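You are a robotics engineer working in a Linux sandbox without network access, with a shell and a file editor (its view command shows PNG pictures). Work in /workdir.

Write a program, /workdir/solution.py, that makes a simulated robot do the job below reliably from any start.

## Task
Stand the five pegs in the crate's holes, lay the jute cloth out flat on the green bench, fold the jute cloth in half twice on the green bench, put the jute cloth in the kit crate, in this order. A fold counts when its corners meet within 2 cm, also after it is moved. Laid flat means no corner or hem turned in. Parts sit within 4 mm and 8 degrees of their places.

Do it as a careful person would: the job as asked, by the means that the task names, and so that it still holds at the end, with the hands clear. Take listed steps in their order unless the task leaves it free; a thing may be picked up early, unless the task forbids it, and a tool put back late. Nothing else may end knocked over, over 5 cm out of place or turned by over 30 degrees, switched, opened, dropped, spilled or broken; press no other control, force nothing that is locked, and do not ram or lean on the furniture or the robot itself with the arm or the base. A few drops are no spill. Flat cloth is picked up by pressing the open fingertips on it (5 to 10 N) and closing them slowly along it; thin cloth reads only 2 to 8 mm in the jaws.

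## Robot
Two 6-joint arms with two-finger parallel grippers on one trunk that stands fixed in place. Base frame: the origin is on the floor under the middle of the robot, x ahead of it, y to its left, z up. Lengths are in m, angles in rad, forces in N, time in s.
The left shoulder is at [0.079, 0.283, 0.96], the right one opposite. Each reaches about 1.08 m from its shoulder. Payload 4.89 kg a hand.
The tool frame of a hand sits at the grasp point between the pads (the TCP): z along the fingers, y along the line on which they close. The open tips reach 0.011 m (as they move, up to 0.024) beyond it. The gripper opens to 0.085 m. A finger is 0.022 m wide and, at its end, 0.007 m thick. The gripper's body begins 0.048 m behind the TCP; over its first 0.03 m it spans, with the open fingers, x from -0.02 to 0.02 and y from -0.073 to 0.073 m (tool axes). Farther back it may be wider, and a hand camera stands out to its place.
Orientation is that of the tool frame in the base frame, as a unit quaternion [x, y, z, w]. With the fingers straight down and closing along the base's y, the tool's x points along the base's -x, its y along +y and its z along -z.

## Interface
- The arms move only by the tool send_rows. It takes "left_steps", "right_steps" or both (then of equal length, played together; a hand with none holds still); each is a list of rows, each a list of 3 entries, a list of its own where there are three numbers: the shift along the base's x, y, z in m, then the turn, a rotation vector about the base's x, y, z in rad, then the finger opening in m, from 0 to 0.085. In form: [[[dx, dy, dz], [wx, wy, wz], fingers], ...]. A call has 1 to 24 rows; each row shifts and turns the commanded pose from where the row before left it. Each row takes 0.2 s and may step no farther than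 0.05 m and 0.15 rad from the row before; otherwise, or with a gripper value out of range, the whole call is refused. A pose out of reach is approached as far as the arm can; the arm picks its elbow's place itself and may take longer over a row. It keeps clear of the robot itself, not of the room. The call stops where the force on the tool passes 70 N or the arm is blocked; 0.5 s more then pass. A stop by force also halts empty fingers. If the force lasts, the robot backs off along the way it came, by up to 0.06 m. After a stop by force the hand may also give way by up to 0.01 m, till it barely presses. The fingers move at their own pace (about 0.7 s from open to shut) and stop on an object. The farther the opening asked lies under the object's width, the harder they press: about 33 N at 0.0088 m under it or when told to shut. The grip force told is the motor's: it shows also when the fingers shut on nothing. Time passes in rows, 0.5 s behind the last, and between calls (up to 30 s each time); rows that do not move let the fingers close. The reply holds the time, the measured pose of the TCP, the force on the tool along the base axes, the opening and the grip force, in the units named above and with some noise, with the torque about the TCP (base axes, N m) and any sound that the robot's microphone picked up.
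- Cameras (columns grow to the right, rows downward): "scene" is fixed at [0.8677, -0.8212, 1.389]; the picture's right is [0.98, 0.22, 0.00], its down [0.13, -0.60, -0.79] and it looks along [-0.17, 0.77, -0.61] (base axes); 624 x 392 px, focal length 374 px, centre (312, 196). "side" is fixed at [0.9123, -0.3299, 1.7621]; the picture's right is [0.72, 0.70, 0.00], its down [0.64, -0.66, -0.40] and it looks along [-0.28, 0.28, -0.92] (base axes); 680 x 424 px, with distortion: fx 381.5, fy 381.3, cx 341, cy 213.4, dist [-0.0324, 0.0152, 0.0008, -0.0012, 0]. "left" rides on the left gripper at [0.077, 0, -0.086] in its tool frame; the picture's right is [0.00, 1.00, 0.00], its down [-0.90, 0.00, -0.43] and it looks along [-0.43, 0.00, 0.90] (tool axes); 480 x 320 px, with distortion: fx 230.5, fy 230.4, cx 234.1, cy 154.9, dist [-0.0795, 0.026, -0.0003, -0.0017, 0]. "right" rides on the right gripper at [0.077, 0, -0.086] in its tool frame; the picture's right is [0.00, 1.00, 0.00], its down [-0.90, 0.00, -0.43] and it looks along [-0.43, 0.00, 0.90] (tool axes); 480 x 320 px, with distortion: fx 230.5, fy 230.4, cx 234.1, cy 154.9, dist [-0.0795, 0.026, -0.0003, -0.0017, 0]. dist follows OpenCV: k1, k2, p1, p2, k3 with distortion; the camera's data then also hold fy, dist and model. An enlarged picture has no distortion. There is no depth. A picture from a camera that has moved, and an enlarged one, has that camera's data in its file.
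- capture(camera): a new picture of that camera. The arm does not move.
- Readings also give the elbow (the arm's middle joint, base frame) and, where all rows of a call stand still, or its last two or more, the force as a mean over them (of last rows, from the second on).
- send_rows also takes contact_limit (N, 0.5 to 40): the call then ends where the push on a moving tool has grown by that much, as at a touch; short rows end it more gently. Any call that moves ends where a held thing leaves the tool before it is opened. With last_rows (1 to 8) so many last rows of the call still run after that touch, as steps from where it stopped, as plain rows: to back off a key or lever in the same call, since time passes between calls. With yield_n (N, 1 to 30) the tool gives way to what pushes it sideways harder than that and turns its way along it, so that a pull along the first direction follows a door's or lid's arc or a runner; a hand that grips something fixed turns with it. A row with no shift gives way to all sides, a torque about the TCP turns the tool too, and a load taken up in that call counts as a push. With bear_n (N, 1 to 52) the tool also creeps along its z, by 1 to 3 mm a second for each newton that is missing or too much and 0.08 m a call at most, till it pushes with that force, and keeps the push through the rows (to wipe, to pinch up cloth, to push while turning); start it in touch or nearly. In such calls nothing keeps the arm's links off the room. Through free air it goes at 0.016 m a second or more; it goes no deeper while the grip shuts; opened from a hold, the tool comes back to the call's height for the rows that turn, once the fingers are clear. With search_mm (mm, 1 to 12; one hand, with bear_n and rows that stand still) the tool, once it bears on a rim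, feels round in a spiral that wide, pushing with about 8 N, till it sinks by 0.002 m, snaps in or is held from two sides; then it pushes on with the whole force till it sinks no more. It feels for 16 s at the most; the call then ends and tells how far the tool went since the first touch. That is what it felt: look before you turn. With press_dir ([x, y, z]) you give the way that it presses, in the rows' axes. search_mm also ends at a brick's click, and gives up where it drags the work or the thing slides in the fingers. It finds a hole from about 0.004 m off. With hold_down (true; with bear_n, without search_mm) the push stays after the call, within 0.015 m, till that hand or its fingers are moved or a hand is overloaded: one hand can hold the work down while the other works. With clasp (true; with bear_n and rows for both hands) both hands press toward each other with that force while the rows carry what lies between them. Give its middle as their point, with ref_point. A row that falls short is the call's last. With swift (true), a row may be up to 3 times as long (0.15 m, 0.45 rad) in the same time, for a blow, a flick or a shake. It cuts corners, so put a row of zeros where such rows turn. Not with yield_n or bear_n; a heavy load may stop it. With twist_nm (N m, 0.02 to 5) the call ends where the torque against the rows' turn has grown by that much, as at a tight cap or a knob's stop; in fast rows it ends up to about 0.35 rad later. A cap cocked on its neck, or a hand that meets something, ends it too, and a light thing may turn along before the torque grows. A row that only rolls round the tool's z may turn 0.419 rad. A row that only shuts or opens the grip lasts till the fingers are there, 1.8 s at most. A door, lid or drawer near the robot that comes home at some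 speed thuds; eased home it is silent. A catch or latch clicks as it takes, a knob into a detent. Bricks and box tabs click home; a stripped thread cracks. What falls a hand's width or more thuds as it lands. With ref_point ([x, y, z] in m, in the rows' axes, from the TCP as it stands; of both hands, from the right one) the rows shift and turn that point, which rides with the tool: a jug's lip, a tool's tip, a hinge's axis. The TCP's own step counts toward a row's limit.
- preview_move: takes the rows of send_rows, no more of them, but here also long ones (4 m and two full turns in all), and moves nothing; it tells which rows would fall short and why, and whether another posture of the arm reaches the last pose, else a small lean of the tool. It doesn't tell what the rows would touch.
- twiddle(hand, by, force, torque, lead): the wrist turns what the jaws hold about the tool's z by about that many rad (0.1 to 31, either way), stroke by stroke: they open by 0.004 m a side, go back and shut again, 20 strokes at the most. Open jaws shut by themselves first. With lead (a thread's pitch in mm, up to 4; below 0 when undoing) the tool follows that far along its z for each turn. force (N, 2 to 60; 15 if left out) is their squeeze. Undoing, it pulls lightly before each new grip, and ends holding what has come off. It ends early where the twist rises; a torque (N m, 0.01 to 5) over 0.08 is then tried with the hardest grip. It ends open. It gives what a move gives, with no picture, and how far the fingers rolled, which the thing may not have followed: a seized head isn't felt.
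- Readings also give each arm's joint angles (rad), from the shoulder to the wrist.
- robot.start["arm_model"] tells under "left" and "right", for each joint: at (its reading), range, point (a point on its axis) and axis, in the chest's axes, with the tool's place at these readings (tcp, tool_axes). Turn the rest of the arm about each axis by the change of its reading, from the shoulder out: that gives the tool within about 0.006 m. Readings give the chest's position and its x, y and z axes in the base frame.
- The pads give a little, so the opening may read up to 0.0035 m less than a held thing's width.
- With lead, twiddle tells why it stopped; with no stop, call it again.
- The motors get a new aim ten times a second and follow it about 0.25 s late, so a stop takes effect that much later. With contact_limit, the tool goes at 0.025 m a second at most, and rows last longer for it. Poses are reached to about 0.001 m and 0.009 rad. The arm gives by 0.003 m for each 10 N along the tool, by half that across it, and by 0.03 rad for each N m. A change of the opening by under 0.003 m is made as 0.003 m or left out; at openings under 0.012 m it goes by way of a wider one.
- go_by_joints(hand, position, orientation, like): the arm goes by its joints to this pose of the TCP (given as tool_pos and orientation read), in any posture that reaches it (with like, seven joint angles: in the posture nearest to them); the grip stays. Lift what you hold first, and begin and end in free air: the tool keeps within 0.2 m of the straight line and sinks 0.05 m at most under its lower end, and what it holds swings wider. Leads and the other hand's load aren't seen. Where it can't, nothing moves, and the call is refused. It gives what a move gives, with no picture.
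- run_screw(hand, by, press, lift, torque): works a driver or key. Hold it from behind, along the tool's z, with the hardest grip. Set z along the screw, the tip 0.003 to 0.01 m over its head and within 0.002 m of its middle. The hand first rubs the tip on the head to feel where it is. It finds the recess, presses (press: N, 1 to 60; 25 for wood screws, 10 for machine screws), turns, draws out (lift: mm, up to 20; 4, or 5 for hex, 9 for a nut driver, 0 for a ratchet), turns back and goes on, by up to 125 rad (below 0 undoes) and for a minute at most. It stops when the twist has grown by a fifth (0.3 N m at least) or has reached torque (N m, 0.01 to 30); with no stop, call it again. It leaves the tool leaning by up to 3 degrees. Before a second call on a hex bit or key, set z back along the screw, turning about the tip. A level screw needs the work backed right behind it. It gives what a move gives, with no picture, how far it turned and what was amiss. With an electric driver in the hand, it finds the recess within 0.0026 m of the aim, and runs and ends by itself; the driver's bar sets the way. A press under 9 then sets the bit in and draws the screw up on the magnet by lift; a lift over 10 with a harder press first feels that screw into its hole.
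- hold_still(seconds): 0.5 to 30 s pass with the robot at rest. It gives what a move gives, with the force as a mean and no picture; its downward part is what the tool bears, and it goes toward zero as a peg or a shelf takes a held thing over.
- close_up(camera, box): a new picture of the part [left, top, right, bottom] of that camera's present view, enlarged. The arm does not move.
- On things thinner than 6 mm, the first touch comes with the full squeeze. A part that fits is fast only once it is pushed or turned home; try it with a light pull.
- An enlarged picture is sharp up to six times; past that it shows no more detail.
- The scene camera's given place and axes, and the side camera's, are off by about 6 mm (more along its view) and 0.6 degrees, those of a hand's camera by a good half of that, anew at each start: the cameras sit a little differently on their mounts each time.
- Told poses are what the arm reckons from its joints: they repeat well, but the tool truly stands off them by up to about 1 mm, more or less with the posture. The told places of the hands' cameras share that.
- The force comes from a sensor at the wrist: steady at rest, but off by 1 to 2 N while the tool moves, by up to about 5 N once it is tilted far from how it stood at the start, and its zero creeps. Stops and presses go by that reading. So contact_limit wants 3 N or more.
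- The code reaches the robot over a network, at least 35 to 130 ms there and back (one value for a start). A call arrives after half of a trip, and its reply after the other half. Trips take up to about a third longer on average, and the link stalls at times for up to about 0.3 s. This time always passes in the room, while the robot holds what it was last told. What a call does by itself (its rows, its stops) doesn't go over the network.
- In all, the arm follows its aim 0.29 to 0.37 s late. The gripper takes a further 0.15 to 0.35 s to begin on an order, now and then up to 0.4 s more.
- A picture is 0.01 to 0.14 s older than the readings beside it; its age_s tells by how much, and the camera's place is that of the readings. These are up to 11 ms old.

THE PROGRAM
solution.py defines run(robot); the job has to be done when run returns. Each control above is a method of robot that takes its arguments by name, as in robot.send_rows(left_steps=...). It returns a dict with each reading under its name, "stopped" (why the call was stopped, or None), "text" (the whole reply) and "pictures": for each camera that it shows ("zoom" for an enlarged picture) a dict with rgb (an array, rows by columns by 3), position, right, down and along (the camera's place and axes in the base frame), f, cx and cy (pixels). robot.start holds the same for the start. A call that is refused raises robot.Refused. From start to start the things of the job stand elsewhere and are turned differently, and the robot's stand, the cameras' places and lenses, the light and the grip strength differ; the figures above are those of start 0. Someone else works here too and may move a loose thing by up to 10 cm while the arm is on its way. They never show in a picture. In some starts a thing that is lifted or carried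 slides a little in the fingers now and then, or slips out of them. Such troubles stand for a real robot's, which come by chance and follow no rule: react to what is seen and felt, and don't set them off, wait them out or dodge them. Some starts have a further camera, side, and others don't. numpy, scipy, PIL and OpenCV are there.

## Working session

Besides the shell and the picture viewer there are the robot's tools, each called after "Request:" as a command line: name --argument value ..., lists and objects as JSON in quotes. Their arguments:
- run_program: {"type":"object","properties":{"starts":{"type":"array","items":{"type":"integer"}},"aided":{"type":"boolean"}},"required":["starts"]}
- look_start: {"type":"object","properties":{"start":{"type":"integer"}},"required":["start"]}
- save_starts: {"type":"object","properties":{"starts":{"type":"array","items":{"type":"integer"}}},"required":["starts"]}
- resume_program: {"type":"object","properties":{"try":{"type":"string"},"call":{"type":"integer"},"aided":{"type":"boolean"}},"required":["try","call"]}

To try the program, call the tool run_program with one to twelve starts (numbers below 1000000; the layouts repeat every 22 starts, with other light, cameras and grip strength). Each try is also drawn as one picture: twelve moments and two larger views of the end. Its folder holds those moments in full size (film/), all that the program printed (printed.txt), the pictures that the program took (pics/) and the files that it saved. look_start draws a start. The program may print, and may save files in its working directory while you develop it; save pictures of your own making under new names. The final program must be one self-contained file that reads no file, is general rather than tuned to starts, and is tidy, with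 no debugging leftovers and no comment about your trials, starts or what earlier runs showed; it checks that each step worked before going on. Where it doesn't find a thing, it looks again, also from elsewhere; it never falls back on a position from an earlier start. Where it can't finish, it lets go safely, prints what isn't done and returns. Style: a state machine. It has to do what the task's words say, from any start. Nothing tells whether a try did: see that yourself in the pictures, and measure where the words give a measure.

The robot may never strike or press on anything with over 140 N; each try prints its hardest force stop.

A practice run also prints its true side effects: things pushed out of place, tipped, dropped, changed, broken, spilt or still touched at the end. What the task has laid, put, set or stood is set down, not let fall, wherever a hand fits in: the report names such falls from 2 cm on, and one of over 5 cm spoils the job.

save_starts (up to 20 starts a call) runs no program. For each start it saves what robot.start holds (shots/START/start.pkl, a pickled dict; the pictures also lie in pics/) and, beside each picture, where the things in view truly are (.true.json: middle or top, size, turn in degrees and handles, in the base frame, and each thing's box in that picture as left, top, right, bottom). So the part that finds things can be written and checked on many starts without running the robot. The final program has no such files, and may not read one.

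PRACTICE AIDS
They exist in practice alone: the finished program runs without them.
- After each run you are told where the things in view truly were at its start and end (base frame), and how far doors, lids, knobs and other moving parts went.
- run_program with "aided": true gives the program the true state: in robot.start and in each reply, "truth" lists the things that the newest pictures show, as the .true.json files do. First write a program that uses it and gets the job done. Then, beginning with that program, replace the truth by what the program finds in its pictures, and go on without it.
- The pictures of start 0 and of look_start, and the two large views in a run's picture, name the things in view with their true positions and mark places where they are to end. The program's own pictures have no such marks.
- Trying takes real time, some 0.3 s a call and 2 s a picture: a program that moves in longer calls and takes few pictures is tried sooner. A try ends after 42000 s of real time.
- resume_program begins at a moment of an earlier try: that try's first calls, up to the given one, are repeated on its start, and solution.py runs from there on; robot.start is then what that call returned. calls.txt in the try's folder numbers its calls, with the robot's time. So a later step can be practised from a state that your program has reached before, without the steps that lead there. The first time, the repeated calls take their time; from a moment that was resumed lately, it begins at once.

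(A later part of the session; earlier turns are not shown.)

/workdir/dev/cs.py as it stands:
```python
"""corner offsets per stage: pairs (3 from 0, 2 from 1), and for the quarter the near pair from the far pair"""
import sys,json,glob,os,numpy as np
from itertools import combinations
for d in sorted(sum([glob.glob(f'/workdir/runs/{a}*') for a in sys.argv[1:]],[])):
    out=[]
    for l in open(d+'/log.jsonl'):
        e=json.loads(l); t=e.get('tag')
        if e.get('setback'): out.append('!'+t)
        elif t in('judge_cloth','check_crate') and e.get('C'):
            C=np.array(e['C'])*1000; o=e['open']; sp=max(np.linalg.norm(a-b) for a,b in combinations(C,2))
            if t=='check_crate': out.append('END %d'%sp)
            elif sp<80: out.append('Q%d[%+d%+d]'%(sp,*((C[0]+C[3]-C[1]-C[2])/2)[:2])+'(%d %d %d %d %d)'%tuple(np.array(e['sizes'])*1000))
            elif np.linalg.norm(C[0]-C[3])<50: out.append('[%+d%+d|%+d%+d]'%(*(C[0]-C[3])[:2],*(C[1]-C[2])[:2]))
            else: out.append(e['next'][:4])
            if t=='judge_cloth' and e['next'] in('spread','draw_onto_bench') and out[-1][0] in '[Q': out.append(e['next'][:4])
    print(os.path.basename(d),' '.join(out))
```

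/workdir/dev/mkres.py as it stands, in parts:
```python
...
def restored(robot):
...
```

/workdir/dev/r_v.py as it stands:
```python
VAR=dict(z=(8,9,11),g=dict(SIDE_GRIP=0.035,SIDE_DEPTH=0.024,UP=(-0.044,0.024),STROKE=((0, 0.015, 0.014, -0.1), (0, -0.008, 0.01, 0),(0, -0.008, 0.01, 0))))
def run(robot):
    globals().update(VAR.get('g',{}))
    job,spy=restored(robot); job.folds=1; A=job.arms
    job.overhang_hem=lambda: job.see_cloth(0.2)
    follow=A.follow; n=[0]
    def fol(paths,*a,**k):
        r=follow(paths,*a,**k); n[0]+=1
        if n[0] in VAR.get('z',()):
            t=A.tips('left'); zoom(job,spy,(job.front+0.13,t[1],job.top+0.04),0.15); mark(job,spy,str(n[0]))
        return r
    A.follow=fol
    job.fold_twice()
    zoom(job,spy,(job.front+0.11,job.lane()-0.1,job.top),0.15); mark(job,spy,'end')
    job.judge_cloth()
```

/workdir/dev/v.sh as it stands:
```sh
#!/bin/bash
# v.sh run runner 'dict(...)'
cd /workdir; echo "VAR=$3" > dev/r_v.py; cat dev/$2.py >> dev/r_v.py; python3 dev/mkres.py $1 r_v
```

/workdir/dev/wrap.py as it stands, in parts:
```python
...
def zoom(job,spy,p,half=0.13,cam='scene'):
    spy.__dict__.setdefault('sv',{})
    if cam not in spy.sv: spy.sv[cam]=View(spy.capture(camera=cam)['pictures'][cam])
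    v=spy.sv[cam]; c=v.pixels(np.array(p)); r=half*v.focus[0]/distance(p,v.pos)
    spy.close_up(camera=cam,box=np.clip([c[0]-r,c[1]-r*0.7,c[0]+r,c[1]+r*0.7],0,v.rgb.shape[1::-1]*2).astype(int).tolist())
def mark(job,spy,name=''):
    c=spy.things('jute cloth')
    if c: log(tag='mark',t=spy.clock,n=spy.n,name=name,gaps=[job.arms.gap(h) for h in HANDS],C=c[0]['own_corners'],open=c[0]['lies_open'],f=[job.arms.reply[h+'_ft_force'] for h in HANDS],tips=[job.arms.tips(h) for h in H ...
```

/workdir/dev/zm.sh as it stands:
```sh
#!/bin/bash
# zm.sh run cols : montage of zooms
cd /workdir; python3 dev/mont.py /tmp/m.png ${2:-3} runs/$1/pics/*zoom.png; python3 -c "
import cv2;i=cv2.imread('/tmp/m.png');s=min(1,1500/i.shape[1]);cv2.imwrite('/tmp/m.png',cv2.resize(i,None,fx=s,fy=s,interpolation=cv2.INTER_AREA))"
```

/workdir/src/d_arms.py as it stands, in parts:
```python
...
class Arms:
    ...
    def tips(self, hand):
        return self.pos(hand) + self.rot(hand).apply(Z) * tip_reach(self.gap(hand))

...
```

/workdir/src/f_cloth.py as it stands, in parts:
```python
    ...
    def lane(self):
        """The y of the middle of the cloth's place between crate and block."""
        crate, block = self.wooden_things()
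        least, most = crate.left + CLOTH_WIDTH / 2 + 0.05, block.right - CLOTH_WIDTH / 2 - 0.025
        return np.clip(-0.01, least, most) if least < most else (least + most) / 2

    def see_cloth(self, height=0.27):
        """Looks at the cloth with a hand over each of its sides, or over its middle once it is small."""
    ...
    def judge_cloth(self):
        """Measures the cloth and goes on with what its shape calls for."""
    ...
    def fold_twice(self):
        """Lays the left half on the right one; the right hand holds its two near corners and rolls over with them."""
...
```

Request:
run_program --starts '[58,61,67,68,71,74,75,78,81,82,87,72]' --aided true

```text
start 58: the program ran to its end; ended at 423 s after 245 calls; force stops 0; side effects: none; picture: runs/060_start58/film.png
truly, at the start (base frame, m): ground peg middle [0.74, 0.243, 0.798], turned -95.0 degrees; ground peg middle [0.78, 0.288, 0.798], turned -95.0 degrees; ground peg middle [0.812, 0.237, 0.798], turned -95.0 degrees; ground peg middle [0.852, 0.282, 0.798], turned -95.0 degrees; ground peg middle [0.884, 0.231, 0.798], turned -95.0 degrees; jute cloth middle [0.746, -0.001, 0.743], its own corners [[0.603, 0.159, 0.741], [0.603, -0.185, 0.742], [0.635, -0.084, 0.742], [0.745, 0.069, 0.743]], 54% lying open; green bench top [0.86, -0.01, 0.74], turned -90.0 degrees; kit crate top [0.839, -0.37, 0.745], turned -90.0 degrees; peg block middle [0.816, 0.264, 0.757], turned -95.0 degrees; kit crate middle [0.82, -0.37, 0.76], turned -90.0 degrees
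truly, at the end (base frame, m): ground peg middle [0.676, -0.467, 0.798], turned 101.0 degrees; ground peg middle [0.674, -0.322, 0.798], turned 96.0 degrees; ground peg middle [0.674, -0.418, 0.798], turned 100.0 degrees; ground peg middle [0.676, -0.273, 0.798], turned 97.0 degrees; ground peg middle [0.675, -0.37, 0.798], turned 100.0 degrees; jute cloth middle [0.824, -0.355, 0.75], its own corners [[0.733, -0.462, 0.748], [0.731, -0.445, 0.746], [0.732, -0.44, 0.749], [0.733, -0.454, 0.746]], 26% lying open; green bench top [0.86, -0.01, 0.74], turned -90.0 degrees; kit crate top [0.837, -0.37, 0.745], turned -90.0 degrees; kit crate middle [0.818, -0.37, 0.76], turned -90.0 degrees; peg block middle [0.816, 0.264, 0.757], turned -95.0 degrees

start 61: the program ran to its end; ended at 418 s after 245 calls; force stops 0; side effects: none; picture: runs/060_start61/film.png
truly, at the start (base frame, m): ground peg middle [0.707, 0.3, 0.798], turned -76.0 degrees; ground peg middle [0.73, 0.355, 0.798], turned -76.0 degrees; ground peg middle [0.776, 0.317, 0.798], turned -76.0 degrees; ground peg middle [0.8, 0.373, 0.798], turned -76.0 degrees; ground peg middle [0.846, 0.335, 0.798], turned -76.0 degrees; jute cloth middle [0.798, 0.032, 0.743], its own corners [[0.654, 0.192, 0.741], [0.655, -0.152, 0.742], [0.686, -0.051, 0.742], [0.797, 0.102, 0.743]], 55% lying open; green bench top [0.86, 0.04, 0.74], turned -90.0 degrees; kit crate top [0.839, -0.32, 0.745], turned -90.0 degrees; kit crate middle [0.82, -0.32, 0.76], turned -90.0 degrees; peg block middle [0.771, 0.344, 0.757], turned -76.0 degrees
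truly, at the end (base frame, m): ground peg middle [0.678, -0.416, 0.798], turned 111.0 degrees; ground peg middle [0.678, -0.272, 0.798], turned 108.0 degrees; ground peg middle [0.678, -0.368, 0.798], turned 106.0 degrees; ground peg middle [0.678, -0.224, 0.798], turned 106.0 degrees; ground peg middle [0.678, -0.32, 0.798], turned 106.0 degrees; jute cloth middle [0.823, -0.307, 0.75], its own corners [[0.733, -0.409, 0.751], [0.721, -0.392, 0.746], [0.723, -0.392, 0.749], [0.731, -0.396, 0.749]], 26% lying open; green bench top [0.86, 0.04, 0.74], turned -90.0 degrees; kit crate top [0.839, -0.32, 0.745], turned -90.0 degrees; kit crate middle [0.819, -0.32, 0.76], turned -90.0 degrees; peg block middle [0.771, 0.344, 0.757], turned -76.0 degrees

start 67: the program ran to its end; ended at 446 s after 257 calls; force stops 0; side effects: none; picture: runs/060_start67/film.png
truly, at the start (base frame, m): ground peg middle [0.729, 0.13, 0.798], turned -68.0 degrees; ground peg middle [0.744, 0.188, 0.798], turned -68.0 degrees; ground peg middle [0.796, 0.157, 0.798], turned -68.0 degrees; ground peg middle [0.811, 0.215, 0.798], turned -68.0 degrees; ground peg middle [0.863, 0.184, 0.798], turned -68.0 degrees; jute cloth middle [0.834, -0.111, 0.743], its own corners [[0.655, 0.008, 0.741], [0.742, -0.325, 0.742], [0.747, -0.22, 0.742], [0.814, -0.041, 0.744]], 56% lying open; green bench top [0.91, -0.11, 0.74], turned -90.0 degrees; kit crate top [0.889, -0.47, 0.745], turned -90.0 degrees; peg block middle [0.787, 0.182, 0.757], turned -68.0 degrees
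truly, at the end (base frame, m): ground peg middle [0.728, -0.567, 0.798], turned 135.0 degrees; ground peg middle [0.728, -0.471, 0.798], turned 132.0 degrees; ground peg middle [0.728, -0.519, 0.798], turned 134.0 degrees; ground peg middle [0.727, -0.375, 0.798], turned 130.0 degrees; ground peg middle [0.728, -0.423, 0.798], turned 131.0 degrees; jute cloth middle [0.879, -0.467, 0.75], its own corners [[0.782, -0.561, 0.752], [0.777, -0.551, 0.746], [0.777, -0.551, 0.748], [0.778, -0.546, 0.751]], 26% lying open; green bench top [0.91, -0.11, 0.74], turned -90.0 degrees; kit crate top [0.889, -0.47, 0.745], turned -90.0 degrees; kit crate middle [0.869, -0.47, 0.76], turned -90.0 degrees; peg block middle [0.787, 0.182, 0.757], turned -68.0 degrees

start 68: the program ran to its end; ended at 420 s after 245 calls; force stops 0; side effects: none; picture: runs/060_start68/film.png
truly, at the start (base frame, m): ground peg middle [0.718, 0.284, 0.798], turned -72.0 degrees; ground peg middle [0.737, 0.34, 0.798], turned -72.0 degrees; ground peg middle [0.786, 0.306, 0.798], turned -72.0 degrees; ground peg middle [0.806, 0.363, 0.798], turned -72.0 degrees; ground peg middle [0.855, 0.328, 0.798], turned -72.0 degrees; jute cloth middle [0.778, -0.016, 0.744], its own corners [[0.634, 0.144, 0.741], [0.635, -0.2, 0.742], [0.666, -0.099, 0.742], [0.775, 0.054, 0.743]], 55% lying open; green bench top [0.86, -0.01, 0.74], turned -90.0 degrees; kit crate top [0.839, -0.37, 0.745], turned -90.0 degrees; peg block middle [0.779, 0.332, 0.757], turned -72.0 degrees; kit crate middle [0.82, -0.37, 0.76], turned -90.0 degrees
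truly, at the end (base frame, m): ground peg middle [0.679, -0.467, 0.798], turned 120.0 degrees; ground peg middle [0.678, -0.37, 0.798], turned 114.0 degrees; ground peg middle [0.676, -0.418, 0.798], turned 114.0 degrees; ground peg middle [0.679, -0.274, 0.798], turned 110.0 degrees; ground peg middle [0.678, -0.322, 0.798], turned 114.0 degrees; jute cloth middle [0.83, -0.361, 0.75], its own corners [[0.732, -0.457, 0.75], [0.731, -0.444, 0.746], [0.731, -0.442, 0.748], [0.729, -0.452, 0.746]], 26% lying open; green bench top [0.86, -0.01, 0.74], turned -90.0 degrees; kit crate top [0.839, -0.37, 0.745], turned -90.0 degrees; kit crate middle [0.82, -0.37, 0.76], turned -90.0 degrees; peg block middle [0.779, 0.332, 0.757], turned -72.0 degrees

start 71: the program ran to its end; ended at 423 s after 246 calls; force stops 0; side effects: none; picture: runs/060_start71/film.png
truly, at the start (base frame, m): ground peg middle [0.826, 0.277, 0.798], turned -58.0 degrees; ground peg middle [0.83, 0.336, 0.798], turned -58.0 degrees; ground peg middle [0.887, 0.315, 0.798], turned -58.0 degrees; ground peg middle [0.891, 0.375, 0.798], turned -58.0 degrees; ground peg middle [0.947, 0.354, 0.798], turned -58.0 degrees; jute cloth middle [0.862, -0.003, 0.744], its own corners [[0.682, 0.116, 0.741], [0.769, -0.217, 0.742], [0.774, -0.111, 0.742], [0.843, 0.064, 0.743]], 56% lying open; green bench top [0.86, -0.01, 0.74], turned -90.0 degrees; kit crate top [0.839, -0.37, 0.745], turned -90.0 degrees; kit crate middle [0.82, -0.37, 0.76], turned -90.0 degrees
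truly, at the end (base frame, m): ground peg middle [0.678, -0.467, 0.798], turned 133.0 degrees; ground peg middle [0.675, -0.37, 0.798], turned 130.0 degrees; ground peg middle [0.678, -0.418, 0.798], turned 131.0 degrees; ground peg middle [0.677, -0.323, 0.798], turned 128.0 degrees; ground peg middle [0.677, -0.275, 0.798], turned 130.0 degrees; jute cloth middle [0.821, -0.36, 0.75], its own corners [[0.729, -0.461, 0.75], [0.722, -0.443, 0.746], [0.721, -0.441, 0.748], [0.721, -0.455, 0.747]], 27% lying open; green bench top [0.86, -0.01, 0.74], turned -90.0 degrees; kit crate top [0.838, -0.37, 0.745], turned -90.0 degrees; kit crate middle [0.819, -0.37, 0.76], turned -90.0 degrees; peg block middle [0.874, 0.338, 0.757], turned -58.0 degrees

start 74: the program ran to its end; ended at 409 s after 245 calls; force stops 0; side effects: none; picture: runs/060_start74/film.png
truly, at the start (base frame, m): ground peg middle [0.704, 0.307, 0.798], turned -78.0 degrees; ground peg middle [0.729, 0.361, 0.798], turned -78.0 degrees; ground peg middle [0.774, 0.322, 0.798], turned -78.0 degrees; ground peg middle [0.799, 0.377, 0.798], turned -78.0 degrees; ground peg middle [0.844, 0.337, 0.798], turned -78.0 degrees; jute cloth middle [0.816, 0.126, 0.743], its own corners [[0.658, 0.272, 0.741], [0.693, -0.07, 0.742], [0.714, 0.032, 0.742], [0.806, 0.196, 0.743]], 55% lying open; green bench top [0.86, 0.09, 0.74], turned -90.0 degrees; kit crate top [0.839, -0.27, 0.745], turned -90.0 degrees; kit crate middle [0.82, -0.27, 0.76], turned -90.0 degrees; peg block middle [0.77, 0.348, 0.757], turned -78.0 degrees
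truly, at the end (base frame, m): ground peg middle [0.676, -0.366, 0.798], turned 109.0 degrees; ground peg middle [0.675, -0.222, 0.798], turned 107.0 degrees; ground peg middle [0.678, -0.318, 0.798], turned 110.0 degrees; ground peg middle [0.676, -0.174, 0.798], turned 106.0 degrees; ground peg middle [0.677, -0.27, 0.798], turned 108.0 degrees; jute cloth middle [0.821, -0.255, 0.75], its own corners [[0.735, -0.359, 0.751], [0.724, -0.347, 0.746], [0.727, -0.346, 0.748], [0.737, -0.35, 0.749]], 26% lying open; green bench top [0.86, 0.09, 0.74], turned -90.0 degrees; kit crate top [0.839, -0.27, 0.745], turned -90.0 degrees; kit crate middle [0.819, -0.27, 0.76], turned -90.0 degrees; peg block middle [0.769, 0.344, 0.757], turned -76.0 degrees

start 75: the program ran to its end; ended at 438 s after 248 calls; force stops 0; side effects: none; picture: runs/060_start75/film.png
truly, at the start (base frame, m): ground peg middle [0.807, 0.277, 0.798], turned -63.0 degrees; ground peg middle [0.818, 0.336, 0.798], turned -63.0 degrees; ground peg middle [0.872, 0.309, 0.798], turned -63.0 degrees; ground peg middle [0.882, 0.368, 0.798], turned -63.0 degrees; ground peg middle [0.936, 0.341, 0.798], turned -63.0 degrees; jute cloth middle [0.826, 0.1, 0.744], its own corners [[0.692, 0.269, 0.742], [0.674, -0.075, 0.742], [0.71, 0.023, 0.742], [0.827, 0.17, 0.743]], 55% lying open; green bench top [0.86, 0.04, 0.74], turned -90.0 degrees; kit crate top [0.839, -0.32, 0.745], turned -90.0 degrees; peg block middle [0.861, 0.334, 0.757], turned -63.0 degrees; kit crate middle [0.82, -0.32, 0.76], turned -90.0 degrees
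truly, at the end (base frame, m): ground peg middle [0.679, -0.417, 0.798], turned 129.0 degrees; ground peg middle [0.678, -0.321, 0.798], turned 124.0 degrees; ground peg middle [0.678, -0.369, 0.798], turned 126.0 degrees; ground peg middle [0.678, -0.273, 0.798], turned 120.0 degrees; ground peg middle [0.678, -0.225, 0.798], turned 123.0 degrees; jute cloth middle [0.825, -0.311, 0.75], its own corners [[0.735, -0.41, 0.751], [0.723, -0.397, 0.746], [0.724, -0.394, 0.749], [0.732, -0.404, 0.749]], 26% lying open; green bench top [0.86, 0.04, 0.74], turned -90.0 degrees; kit crate top [0.839, -0.32, 0.745], turned -90.0 degrees; kit crate middle [0.82, -0.321, 0.76], turned -90.0 degrees; peg block middle [0.861, 0.334, 0.757], turned -63.0 degrees

start 78: the program ran to its end; ended at 411 s after 246 calls; force stops 0; side effects: none; picture: runs/060_start78/film.png
truly, at the start (base frame, m): ground peg middle [0.817, 0.242, 0.798], turned -97.0 degrees; ground peg middle [0.859, 0.285, 0.798], turned -97.0 degrees; ground peg middle [0.889, 0.233, 0.798], turned -97.0 degrees; ground peg middle [0.931, 0.276, 0.798], turned -97.0 degrees; ground peg middle [0.96, 0.224, 0.798], turned -97.0 degrees; jute cloth middle [0.861, -0.03, 0.743], its own corners [[0.694, 0.107, 0.741], [0.747, -0.233, 0.742], [0.763, -0.129, 0.742], [0.847, 0.04, 0.743]], 55% lying open; green bench top [0.86, -0.01, 0.74], turned -90.0 degrees; kit crate top [0.839, -0.37, 0.745], turned -90.0 degrees; kit crate middle [0.82, -0.37, 0.76], turned -90.0 degrees; peg block middle [0.894, 0.259, 0.757], turned -97.0 degrees
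truly, at the end (base frame, m): ground peg middle [0.678, -0.466, 0.798], turned 97.0 degrees; ground peg middle [0.676, -0.37, 0.798], turned 94.0 degrees; ground peg middle [0.675, -0.418, 0.798], turned 97.0 degrees; ground peg middle [0.676, -0.274, 0.798], turned 93.0 degrees; ground peg middle [0.676, -0.322, 0.798], turned 96.0 degrees; jute cloth middle [0.823, -0.356, 0.75], its own corners [[0.73, -0.455, 0.751], [0.723, -0.437, 0.746], [0.724, -0.435, 0.748], [0.722, -0.449, 0.747]], 26% lying open; green bench top [0.86, -0.01, 0.74], turned -90.0 degrees; kit crate top [0.839, -0.37, 0.745], turned -90.0 degrees; kit crate middle [0.819, -0.37, 0.76], turned -90.0 degrees; peg block middle [0.894, 0.259, 0.757], turned -98.0 degrees

start 81: the program ran to its end; ended at 406 s after 245 calls; force stops 0; side effects: none; picture: runs/060_start81/film.png
truly, at the start (base frame, m): ground peg middle [0.672, 0.214, 0.798], turned -54.0 degrees; ground peg middle [0.673, 0.274, 0.798], turned -54.0 degrees; ground peg middle [0.73, 0.256, 0.798], turned -54.0 degrees; ground peg middle [0.731, 0.316, 0.798], turned -54.0 degrees; ground peg middle [0.789, 0.298, 0.798], turned -54.0 degrees; jute cloth middle [0.811, 0.038, 0.744], its own corners [[0.633, 0.159, 0.741], [0.718, -0.175, 0.742], [0.724, -0.069, 0.742], [0.791, 0.107, 0.743]], 56% lying open; green bench top [0.86, -0.01, 0.74], turned -90.0 degrees; kit crate top [0.839, -0.37, 0.745], turned -90.0 degrees; peg block middle [0.716, 0.279, 0.757], turned -54.0 degrees; kit crate middle [0.82, -0.37, 0.76], turned -90.0 degrees
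truly, at the end (base frame, m): ground peg middle [0.678, -0.466, 0.798], turned 143.0 degrees; ground peg middle [0.678, -0.37, 0.798], turned 139.0 degrees; ground peg middle [0.678, -0.418, 0.798], turned 139.0 degrees; ground peg middle [0.678, -0.274, 0.798], turned 134.0 degrees; ground peg middle [0.678, -0.322, 0.798], turned 136.0 degrees; jute cloth middle [0.823, -0.361, 0.75], its own corners [[0.732, -0.459, 0.751], [0.722, -0.445, 0.746], [0.72, -0.441, 0.747], [0.724, -0.452, 0.747]], 26% lying open; green bench top [0.86, -0.01, 0.74], turned -90.0 degrees; kit crate top [0.839, -0.37, 0.745], turned -90.0 degrees; kit crate middle [0.819, -0.37, 0.76], turned -90.0 degrees; peg block middle [0.716, 0.279, 0.757], turned -54.0 degrees

start 82: the program ran to its end; ended at 414 s after 246 calls; force stops 0; side effects: none; picture: runs/060_start82/film.png
truly, at the start (base frame, m): ground peg middle [0.802, 0.238, 0.798], turned -88.0 degrees; ground peg middle [0.836, 0.287, 0.798], turned -88.0 degrees; ground peg middle [0.874, 0.241, 0.798], turned -88.0 degrees; ground peg middle [0.908, 0.29, 0.798], turned -88.0 degrees; ground peg middle [0.946, 0.244, 0.798], turned -88.0 degrees; jute cloth middle [0.839, -0.001, 0.743], its own corners [[0.734, 0.187, 0.741], [0.658, -0.149, 0.742], [0.712, -0.057, 0.742], [0.854, 0.068, 0.743]], 56% lying open; green bench top [0.86, -0.01, 0.74], turned -90.0 degrees; kit crate top [0.839, -0.37, 0.745], turned -90.0 degrees; peg block middle [0.875, 0.268, 0.757], turned -88.0 degrees; kit crate middle [0.82, -0.37, 0.76], turned -90.0 degrees
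truly, at the end (base frame, m): ground peg middle [0.677, -0.466, 0.798], turned 106.0 degrees; ground peg middle [0.677, -0.37, 0.798], turned 103.0 degrees; ground peg middle [0.677, -0.418, 0.798], turned 105.0 degrees; ground peg middle [0.677, -0.274, 0.798], turned 102.0 degrees; ground peg middle [0.677, -0.323, 0.798], turned 104.0 degrees; jute cloth middle [0.825, -0.359, 0.753], its own corners [[0.739, -0.46, 0.746], [0.717, -0.428, 0.747], [0.717, -0.426, 0.755], [0.726, -0.451, 0.746]], 26% lying open; green bench top [0.86, -0.01, 0.74], turned -90.0 degrees; kit crate top [0.838, -0.37, 0.745], turned -90.0 degrees; kit crate middle [0.818, -0.37, 0.76], turned -90.0 degrees; peg block middle [0.875, 0.268, 0.757], turned -88.0 degrees

start 87: the program ran to its end; ended at 412 s after 245 calls; force stops 0; side effects: none; picture: runs/060_start87/film.png
truly, at the start (base frame, m): ground peg middle [0.624, 0.374, 0.798], turned -95.0 degrees; ground peg middle [0.663, 0.419, 0.798], turned -95.0 degrees; ground peg middle [0.695, 0.368, 0.798], turned -95.0 degrees; ground peg middle [0.735, 0.413, 0.798], turned -95.0 degrees; ground peg middle [0.767, 0.362, 0.798], turned -95.0 degrees; jute cloth middle [0.831, 0.135, 0.744], its own corners [[0.669, 0.278, 0.741], [0.71, -0.063, 0.742], [0.73, 0.039, 0.742], [0.821, 0.203, 0.743]], 55% lying open; green bench top [0.86, 0.09, 0.74], turned -90.0 degrees; kit crate top [0.839, -0.27, 0.745], turned -90.0 degrees; peg block middle [0.699, 0.395, 0.757], turned -95.0 degrees; kit crate middle [0.82, -0.27, 0.76], turned -90.0 degrees
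truly, at the end (base frame, m): ground peg middle [0.677, -0.271, 0.798], turned 90.0 degrees; ground peg middle [0.677, -0.175, 0.798], turned 85.0 degrees; ground peg middle [0.677, -0.319, 0.798], turned 89.0 degrees; ground peg middle [0.677, -0.222, 0.798], turned 85.0 degrees; ground peg middle [0.677, -0.366, 0.798], turned 90.0 degrees; jute cloth middle [0.829, -0.267, 0.75], its own corners [[0.733, -0.358, 0.753], [0.722, -0.348, 0.746], [0.721, -0.345, 0.748], [0.728, -0.347, 0.749]], 26% lying open; green bench top [0.86, 0.09, 0.74], turned -90.0 degrees; kit crate top [0.838, -0.271, 0.745], turned -90.0 degrees; kit crate middle [0.818, -0.271, 0.76], turned -90.0 degrees; peg block middle [0.699, 0.395, 0.757], turned -95.0 degrees

start 72: the program ran to its end; ended at 414 s after 245 calls; force stops 0; side effects: none; picture: runs/060_start72/film.png
truly, at the start (base frame, m): ground peg middle [0.727, 0.25, 0.798], turned -82.0 degrees; ground peg middle [0.756, 0.302, 0.798], turned -82.0 degrees; ground peg middle [0.798, 0.26, 0.798], turned -82.0 degrees; ground peg middle [0.827, 0.312, 0.798], turned -82.0 degrees; ground peg middle [0.869, 0.27, 0.798], turned -82.0 degrees; jute cloth middle [0.789, -0.07, 0.744], its own corners [[0.647, 0.092, 0.741], [0.644, -0.252, 0.742], [0.676, -0.152, 0.742], [0.788, -0.001, 0.743]], 55% lying open; green bench top [0.86, -0.06, 0.74], turned -90.0 degrees; kit crate top [0.839, -0.42, 0.745], turned -90.0 degrees; peg block middle [0.796, 0.286, 0.757], turned -82.0 degrees; kit crate middle [0.82, -0.42, 0.76], turned -90.0 degrees
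truly, at the end (base frame, m): ground peg middle [0.675, -0.516, 0.798], turned 105.0 degrees; ground peg middle [0.678, -0.372, 0.798], turned 108.0 degrees; ground peg middle [0.675, -0.468, 0.798], turned 109.0 degrees; ground peg middle [0.676, -0.324, 0.798], turned 106.0 degrees; ground peg middle [0.675, -0.42, 0.798], turned 107.0 degrees; jute cloth middle [0.821, -0.405, 0.75], its own corners [[0.726, -0.504, 0.75], [0.719, -0.485, 0.746], [0.719, -0.483, 0.748], [0.721, -0.502, 0.746]], 27% lying open; green bench top [0.86, -0.06, 0.74], turned -90.0 degrees; kit crate top [0.838, -0.42, 0.745], turned -90.0 degrees; kit crate middle [0.819, -0.42, 0.76], turned -90.0 degrees; peg block middle [0.796, 0.286, 0.757], turned -82.0 degrees
```

```bash
cd /workdir && python3 dev/cs.py 060; for d in runs/060_*; do echo -n "$d "; python3 dev/lg.py $(basename $d) take_side | cut -c1-60 | head -1; done; cat dev/mont.py; ls runs/060_start58/pics/*zoom.png
```

```text
060_start58 spre fold [-4+0|+1-2] Q15[-3-8](225 210 176 185 7) draw Q16[-1-10](226 215 178 184 5) END 22
060_start61 spre fold [-3+2|+0+1] Q17[+4-6](226 211 173 183 7) draw Q15[+5-7](229 217 175 184 6) END 21
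060_start67 spre draw draw fold [+2+1|+4+1] Q11[+0+0](228 214 171 187 7) draw Q10[+1+0](229 219 171 170 7) END 15
060_start68 spre fold [+0+2|+2+0] Q16[-4-9](227 215 175 185 8) draw Q15[-3-10](229 218 179 185 6) END 15
060_start71 spre fold [+1+2|+3+0] Q15[-2-7](227 214 171 184 8) draw Q13[+0-7](230 215 173 184 6) END 21
060_start72 spre fold [+0+3|+2+1] Q21[+0-11](226 210 176 182 5) draw Q19[+2-13](229 215 181 182 7) END 22
060_start74 spre fold [-3+3|-1+0] Q13[-1-4](224 213 172 183 6) draw Q12[+0-5](227 215 176 184 5) END 17
060_start75 spre fold [-3+2|+2+0] Q16[+3-7](226 209 175 184 8) draw Q14[+5-8](230 219 177 184 8) END 19
060_start78 spre fold [+1+0|+2+0] Q21[-4-14](227 215 178 186 7) draw Q19[-4-14](229 218 180 186 7) END 21
060_start81 spre fold [+0+2|+3-1] Q16[+2-6](227 210 174 183 8) draw Q13[+2-6](229 216 176 183 8) END 22
060_start82 spre fold [-2+2|+2+0] Q35[+10-22](228 213 183 185 9) draw Q34[+11-22](231 218 184 187 10) END 41
060_start87 spre fold [+2+3|+2+0] Q18[+3-4](225 211 172 180 7) draw Q14[+4-4](227 218 175 181 8) END 18
runs/060_start58  355.8 n213 take_side gaps [2.2 2.2]
runs/060_start61  352.4 n213 take_side gaps [2.4 2.4]
runs/060_start67  380.7 n225 take_side gaps [2.3 2.3]
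runs/060_start68  353.6 n213 take_side gaps [2.4 2.4]
runs/060_start71  356.7 n214 take_side gaps [2.4 2.4]
runs/060_start72  348.4 n213 take_side gaps [2.3 2.3]
runs/060_start74  344.6 n213 take_side gaps [2.3 2.9]
runs/060_start75  370.5 n216 take_side gaps [2.5 2.8]
runs/060_start78  345.6 n214 take_side gaps [2.4 2.4]
runs/060_start81  341.6 n213 take_side gaps [2.4 2.4]
runs/060_start82  349.5 n214 take_side gaps [2.5 2.5]
runs/060_start87  346.6 n213 take_side gaps [2.5 2.5]
import sys,cv2,numpy as np,os
out=sys.argv[1]; cols=int(sys.argv[2]); fs=sys.argv[3:]
ims=[cv2.imread(f) for f in fs]
H=max(i.shape[0] for i in ims); W=max(i.shape[1] for i in ims)
res=[]
for f,i in zip(fs,ims):
    c=np.zeros((H,W,3),np.uint8); c[:i.shape[0],:i.shape[1]]=i
    cv2.putText(c,os.path.basename(f)[:-4],(3,14),0,0.5,(0,0,255),1); res.append(c)
while len(res)%cols: res.append(np.zeros_like(res[0]))
cv2.imwrite(out,np.vstack([np.hstack(res[i:i+cols]) for i in range(0,len(res),cols)]))
runs/060_start58/pics/252_zoom.png
runs/060_start58/pics/258_zoom.png
runs/060_start58/pics/285_zoom.png
```

```bash
cd /workdir && cat > dev/zn.sh <<'EOF'
#!/bin/bash
# zn.sh run index cols : montage of the index-th zoom of each start
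cd /workdir; python3 - "$@" <<'PY'
import sys,glob,cv2,numpy as np,os
run,idx,cols=sys.argv[1],int(sys.argv[2]),int(sys.argv[3]); res=[]
for d in sorted(glob.glob(f'runs/{run}*')):
    f=sorted(glob.glob(d+'/pics/*zoom.png'))
    if len(f)<=max(idx,-idx-1): continue
    i=cv2.resize(cv2.imread(f[idx]),(420,294),interpolation=cv2.INTER_AREA); cv2.putText(i,os.path.basename(d),(3,14),0,0.5,(0,0,255),1); res.append(i)
while len(res)%cols: res.append(np.zeros_like(res[0]))
cv2.imwrite('/tmp/m.png',np.vstack([np.hstack(res[i:i+cols]) for i in range(0,len(res),cols)]))
PY
EOF
chmod +x dev/zn.sh; dev/zn.sh 060 0 4; cp /tmp/m.png /tmp/m0.png; dev/zn.sh 060 2 4; cp /tmp/m.png /tmp/m2.png; dev/zn.sh 060 1 4
```

```text
(no output)
```

View /tmp/m.png

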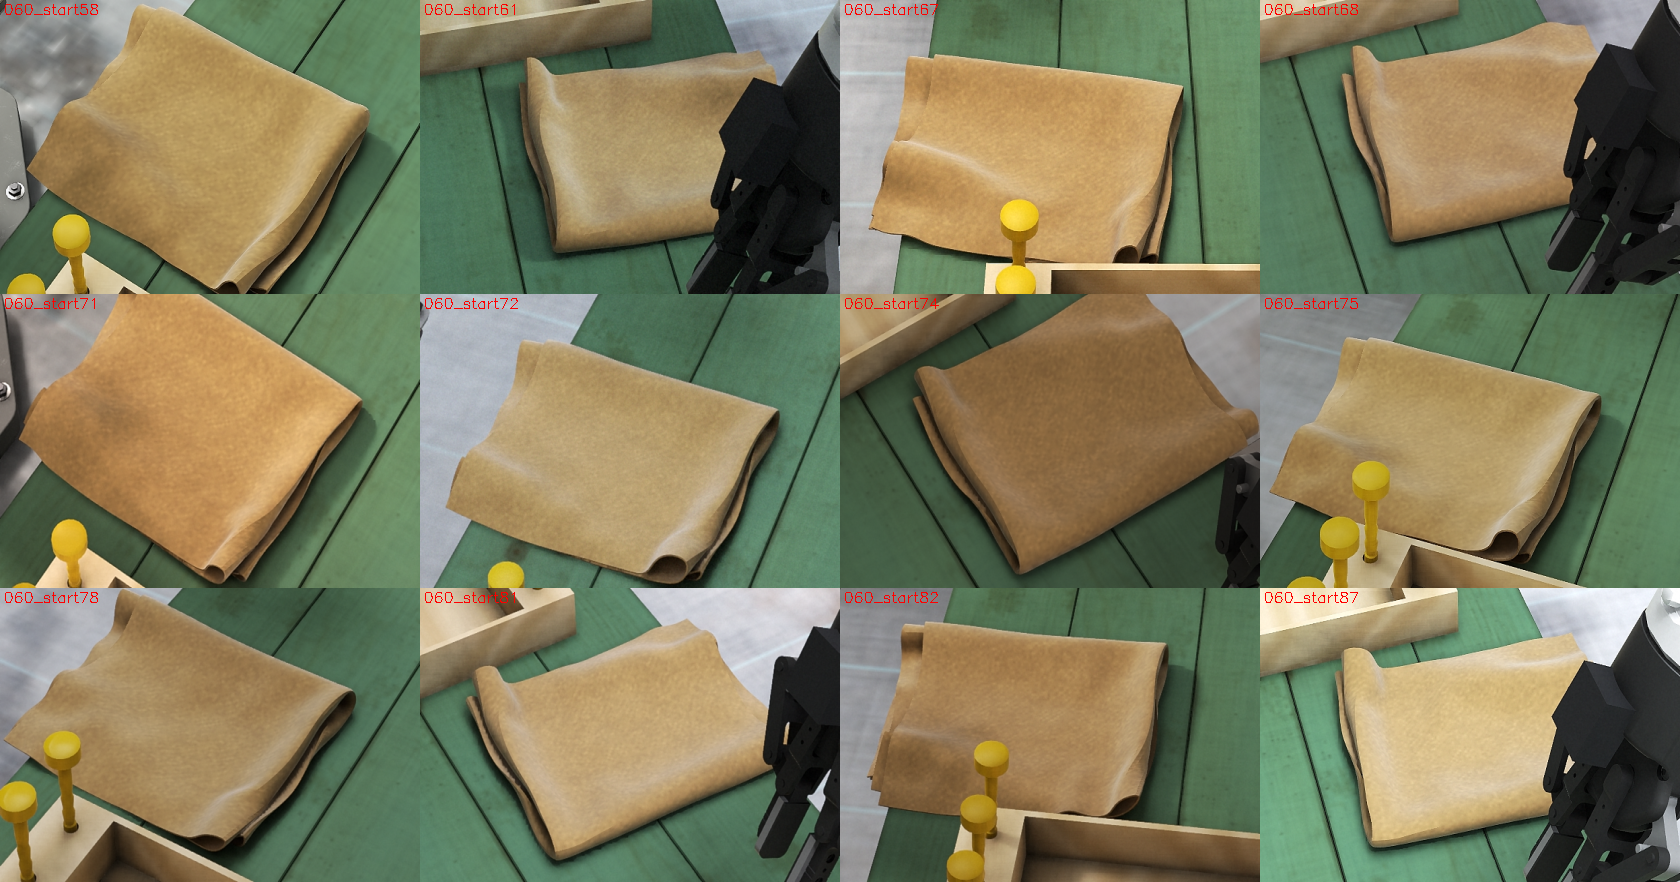

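View /tmp/m0.png

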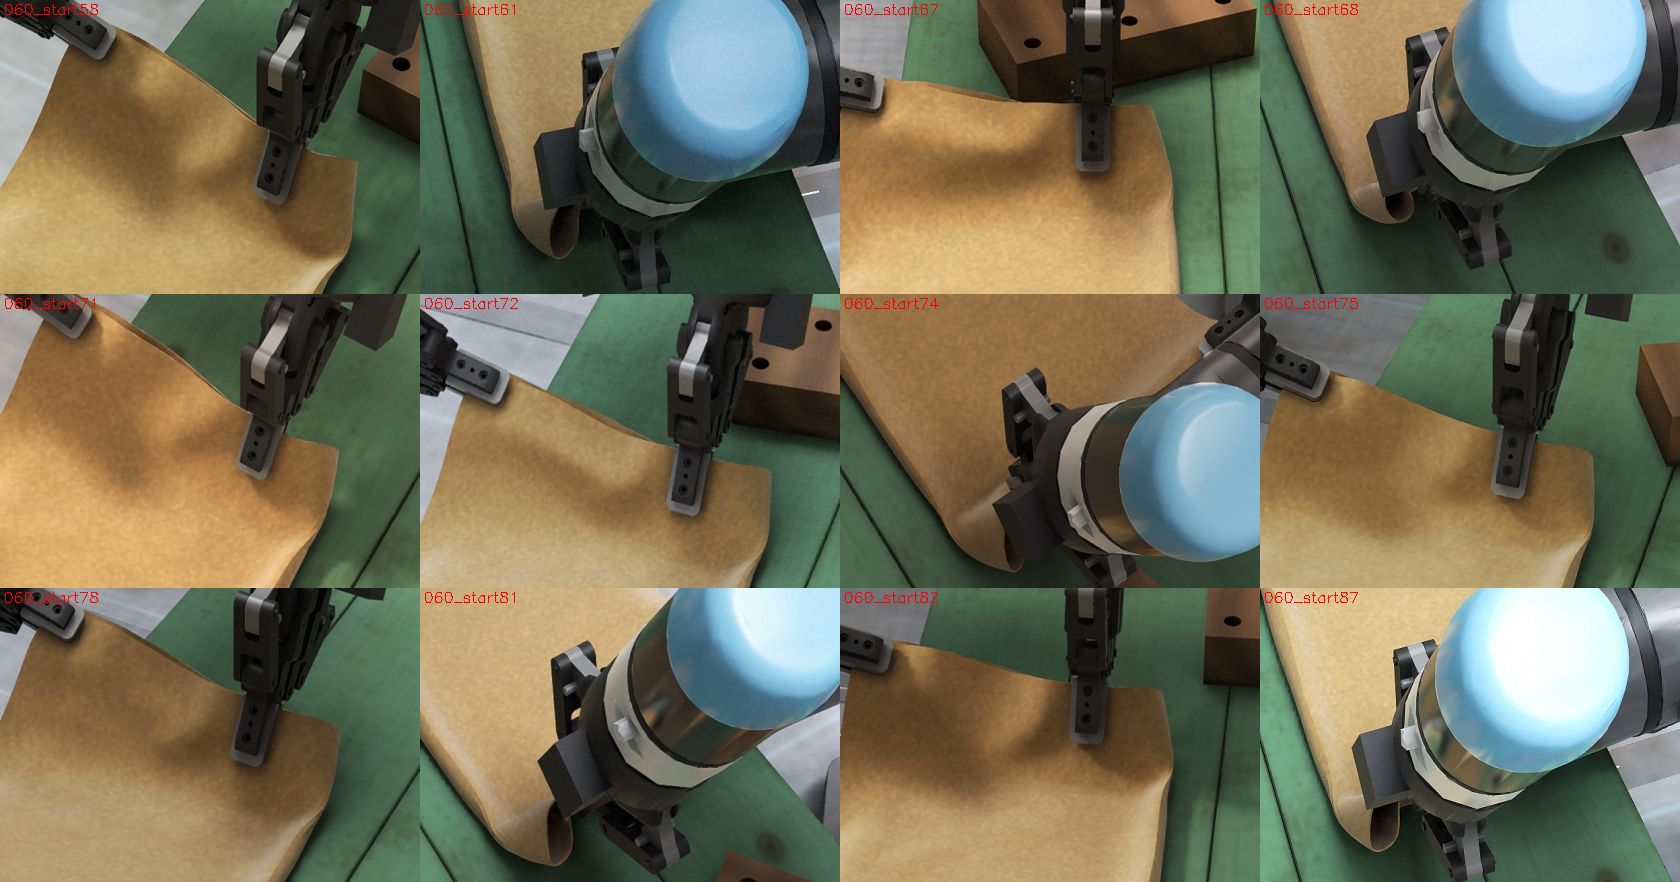

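```bash
cd /workdir && python3 dev/lg.py 060_start82 see_cloth take_overhang take_side fold_twice | cut -c1-150 | tail -24 | head -14; sed -n 203,212p runs/060_start82/calls.txt
cat > dev/r_f4.py <<'EOF'
def run(robot):
    globals().update(VAR.get('g',{}))
    job,spy=restored(robot); job.folds=1; A=job.arms
    job.overhang_hem=lambda: job.see_cloth(0.2)
    follow=A.follow; n=[0]
    def fol(paths,*a,**k):
        r=follow(paths,*a,**k); n[0]+=1
        if n[0] in VAR.get('z',()):
            t=A.tips('left'); zoom(job,spy,(job.front+0.1,t[1],job.top+0.02),0.14); mark(job,spy,str(n[0]))
        return r
    A.follow=fol
    job.fold_twice()
    zoom(job,spy,(job.front+0.11,job.lane()-0.1,job.top),0.15); mark(job,spy,'end')
    job.judge_cloth()
EOF
dev/v.sh 060_start82 r_f4 'dict(z=(9,10,11,12))'
```

```text
            C [[565, 160, 751], [567, -185, 747], [605, -82, 742], [718, 70, 743]] open 0.57
 280.6 n183 see_cloth gaps [84.7 85.1] crate [ 818. -370.] -90.0 near [ 605.2  163.2  608.3 -193.6] far [1039.9  167.  1046.9 -187. ] lane -0.01 area 
            C [[1044, 164, 742], [1044, -190, 741], [607, -194, 741], [608, 159, 741]] open 1.0
 293.5 n189 see_cloth gaps [85.1 85.1] crate [ 818. -370.] -90.0 near [ 570.9  165.   569.9 -188. ] far [1005.9  166.  1003.9 -189. ] lane -0.01 area 
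            C [[1005, 165, 741], [1001, -191, 741], [565, -188, 731], [570, 163, 732]] open 0.99
 301.2 n191 take_overhang gaps [2.5 1.5] crate [ 818. -370.] -90.0
            C [[1003, 164, 741], [998, -192, 741], [561, -184, 752], [567, 160, 750]] open 0.99
 319.0 n201 see_cloth gaps [85.1 85.1] crate [ 818. -370.] -90.0 near [ 612.1  171.3  612.8 -186.8] far [ 828.9  165.   834.9 -195. ] lane -0.01 area 
            C [[614, 169, 741], [614, -186, 741], [612, -186, 743], [616, 167, 743]] open 0.51
 331.8 n207 see_cloth gaps [84.7 85.1] crate [ 818. -370.] -90.0 near [ 568.   167.4  569.1 -189.8] far [ 780.9  162.   785.9 -198. ] lane -0.01 area 
            C [[569, 167, 733], [567, -188, 734], [565, -189, 736], [569, 165, 736]] open 0.5
 341.0 n210 take_overhang gaps [60.   3.2]
            C [[566, 166, 750], [567, -189, 734], [565, -189, 736], [567, 164, 751]] open 0.51
 349.5 n214 take_side gaps [2.5 2.5]
203 327.2 s send_rows
204 328.5 s send_rows
205 331.8 s send_rows
206 331.9 s capture
207 331.9 s capture
208 333.6 s send_rows
209 339.1 s send_rows
210 341.0 s send_rows
211 343.3 s send_rows
212 345.9 s send_rows
```

Request:
resume_program --try "060_start82" --call 204 --aided true

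```text
start 82: the program ran to its end; ended at 367 s after 23 calls; force stops 0; side effects: none; picture: runs/061_start82/film.png
truly, at the start (base frame, m): ground peg middle [0.802, 0.238, 0.798], turned -88.0 degrees; ground peg middle [0.836, 0.287, 0.798], turned -88.0 degrees; ground peg middle [0.874, 0.241, 0.798], turned -88.0 degrees; ground peg middle [0.908, 0.29, 0.798], turned -88.0 degrees; ground peg middle [0.946, 0.244, 0.798], turned -88.0 degrees; jute cloth middle [0.839, -0.001, 0.743], its own corners [[0.734, 0.187, 0.741], [0.658, -0.149, 0.742], [0.712, -0.057, 0.742], [0.854, 0.068, 0.743]], 56% lying open; green bench top [0.86, -0.01, 0.74], turned -90.0 degrees; kit crate top [0.839, -0.37, 0.745], turned -90.0 degrees; peg block middle [0.875, 0.268, 0.757], turned -88.0 degrees; kit crate middle [0.82, -0.37, 0.76], turned -90.0 degrees
truly, at the end (base frame, m): ground peg middle [0.677, -0.466, 0.798], turned 106.0 degrees; ground peg middle [0.677, -0.37, 0.798], turned 103.0 degrees; ground peg middle [0.677, -0.418, 0.798], turned 105.0 degrees; ground peg middle [0.677, -0.274, 0.798], turned 102.0 degrees; ground peg middle [0.677, -0.323, 0.798], turned 104.0 degrees; jute cloth middle [0.671, -0.121, 0.746], its own corners [[0.569, -0.209, 0.742], [0.563, -0.188, 0.735], [0.561, -0.188, 0.737], [0.566, -0.193, 0.742]], 27% lying open; green bench top [0.86, -0.01, 0.74], turned -90.0 degrees; kit crate top [0.838, -0.37, 0.745], turned -90.0 degrees; peg block middle [0.875, 0.268, 0.757], turned -88.0 degrees; kit crate middle [0.818, -0.37, 0.76], turned -90.0 degrees
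```

```bash
cd /workdir && dev/zm.sh 061_start82 3; python3 dev/lg.py 061_start82 mark | cut -c1-120; python3 dev/cs.py 061
```

```text
 354.6 n 13 mark gaps [2.5 2.5] 9 tips [ 723.8 -169.4  760.4  595.5 -178.5  755.9] f [-2.1 -0.4 -0.8  2.8 -0.3  1.7]
            C [[577, -193, 763], [566, -189, 734], [565, -189, 735], [576, -185, 762]] open 0.24
 356.3 n 15 mark gaps [24.3  2.5] 10 tips [ 724.2 -169.5  761.4  595.2 -178.2  755.6] f [ 0.1 -0.9 -0.7  1.1 -0.4  1. ]
            C [[577, -193, 763], [566, -189, 734], [565, -189, 735], [576, -185, 762]] open 0.24
 358.1 n 17 mark gaps [24.3  2.5] 11 tips [ 723.9 -205.9  750.1  595.2 -178.2  755.6] f [-0.1 -0.2 -0.4  0.7 -0.6  0.9]
            C [[577, -193, 763], [566, -188, 734], [564, -189, 735], [576, -185, 762]] open 0.25
 360.7 n 19 mark gaps [24.3 14.4] 12 tips [ 703.6 -156.   869.9  544.6 -178.5  876.1] f [-0.6 -0.2 -1.6  0.3 -0.4  0.7]
            C [[569, -209, 742], [563, -188, 735], [561, -188, 737], [566, -193, 742]] open 0.27
 363.1 n 21 mark gaps [24.3 14.4] end tips [ 714.3  144.6  873.3  544.9 -178.2  876.1] f [-0.1  0.   0.1  0.5 -0.8  0.5]
            C [[569, -209, 742], [563, -188, 735], [561, -188, 737], [566, -193, 742]] open 0.27
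061_start82 Q23[+5-13](229 211 177 187 7) draw
```

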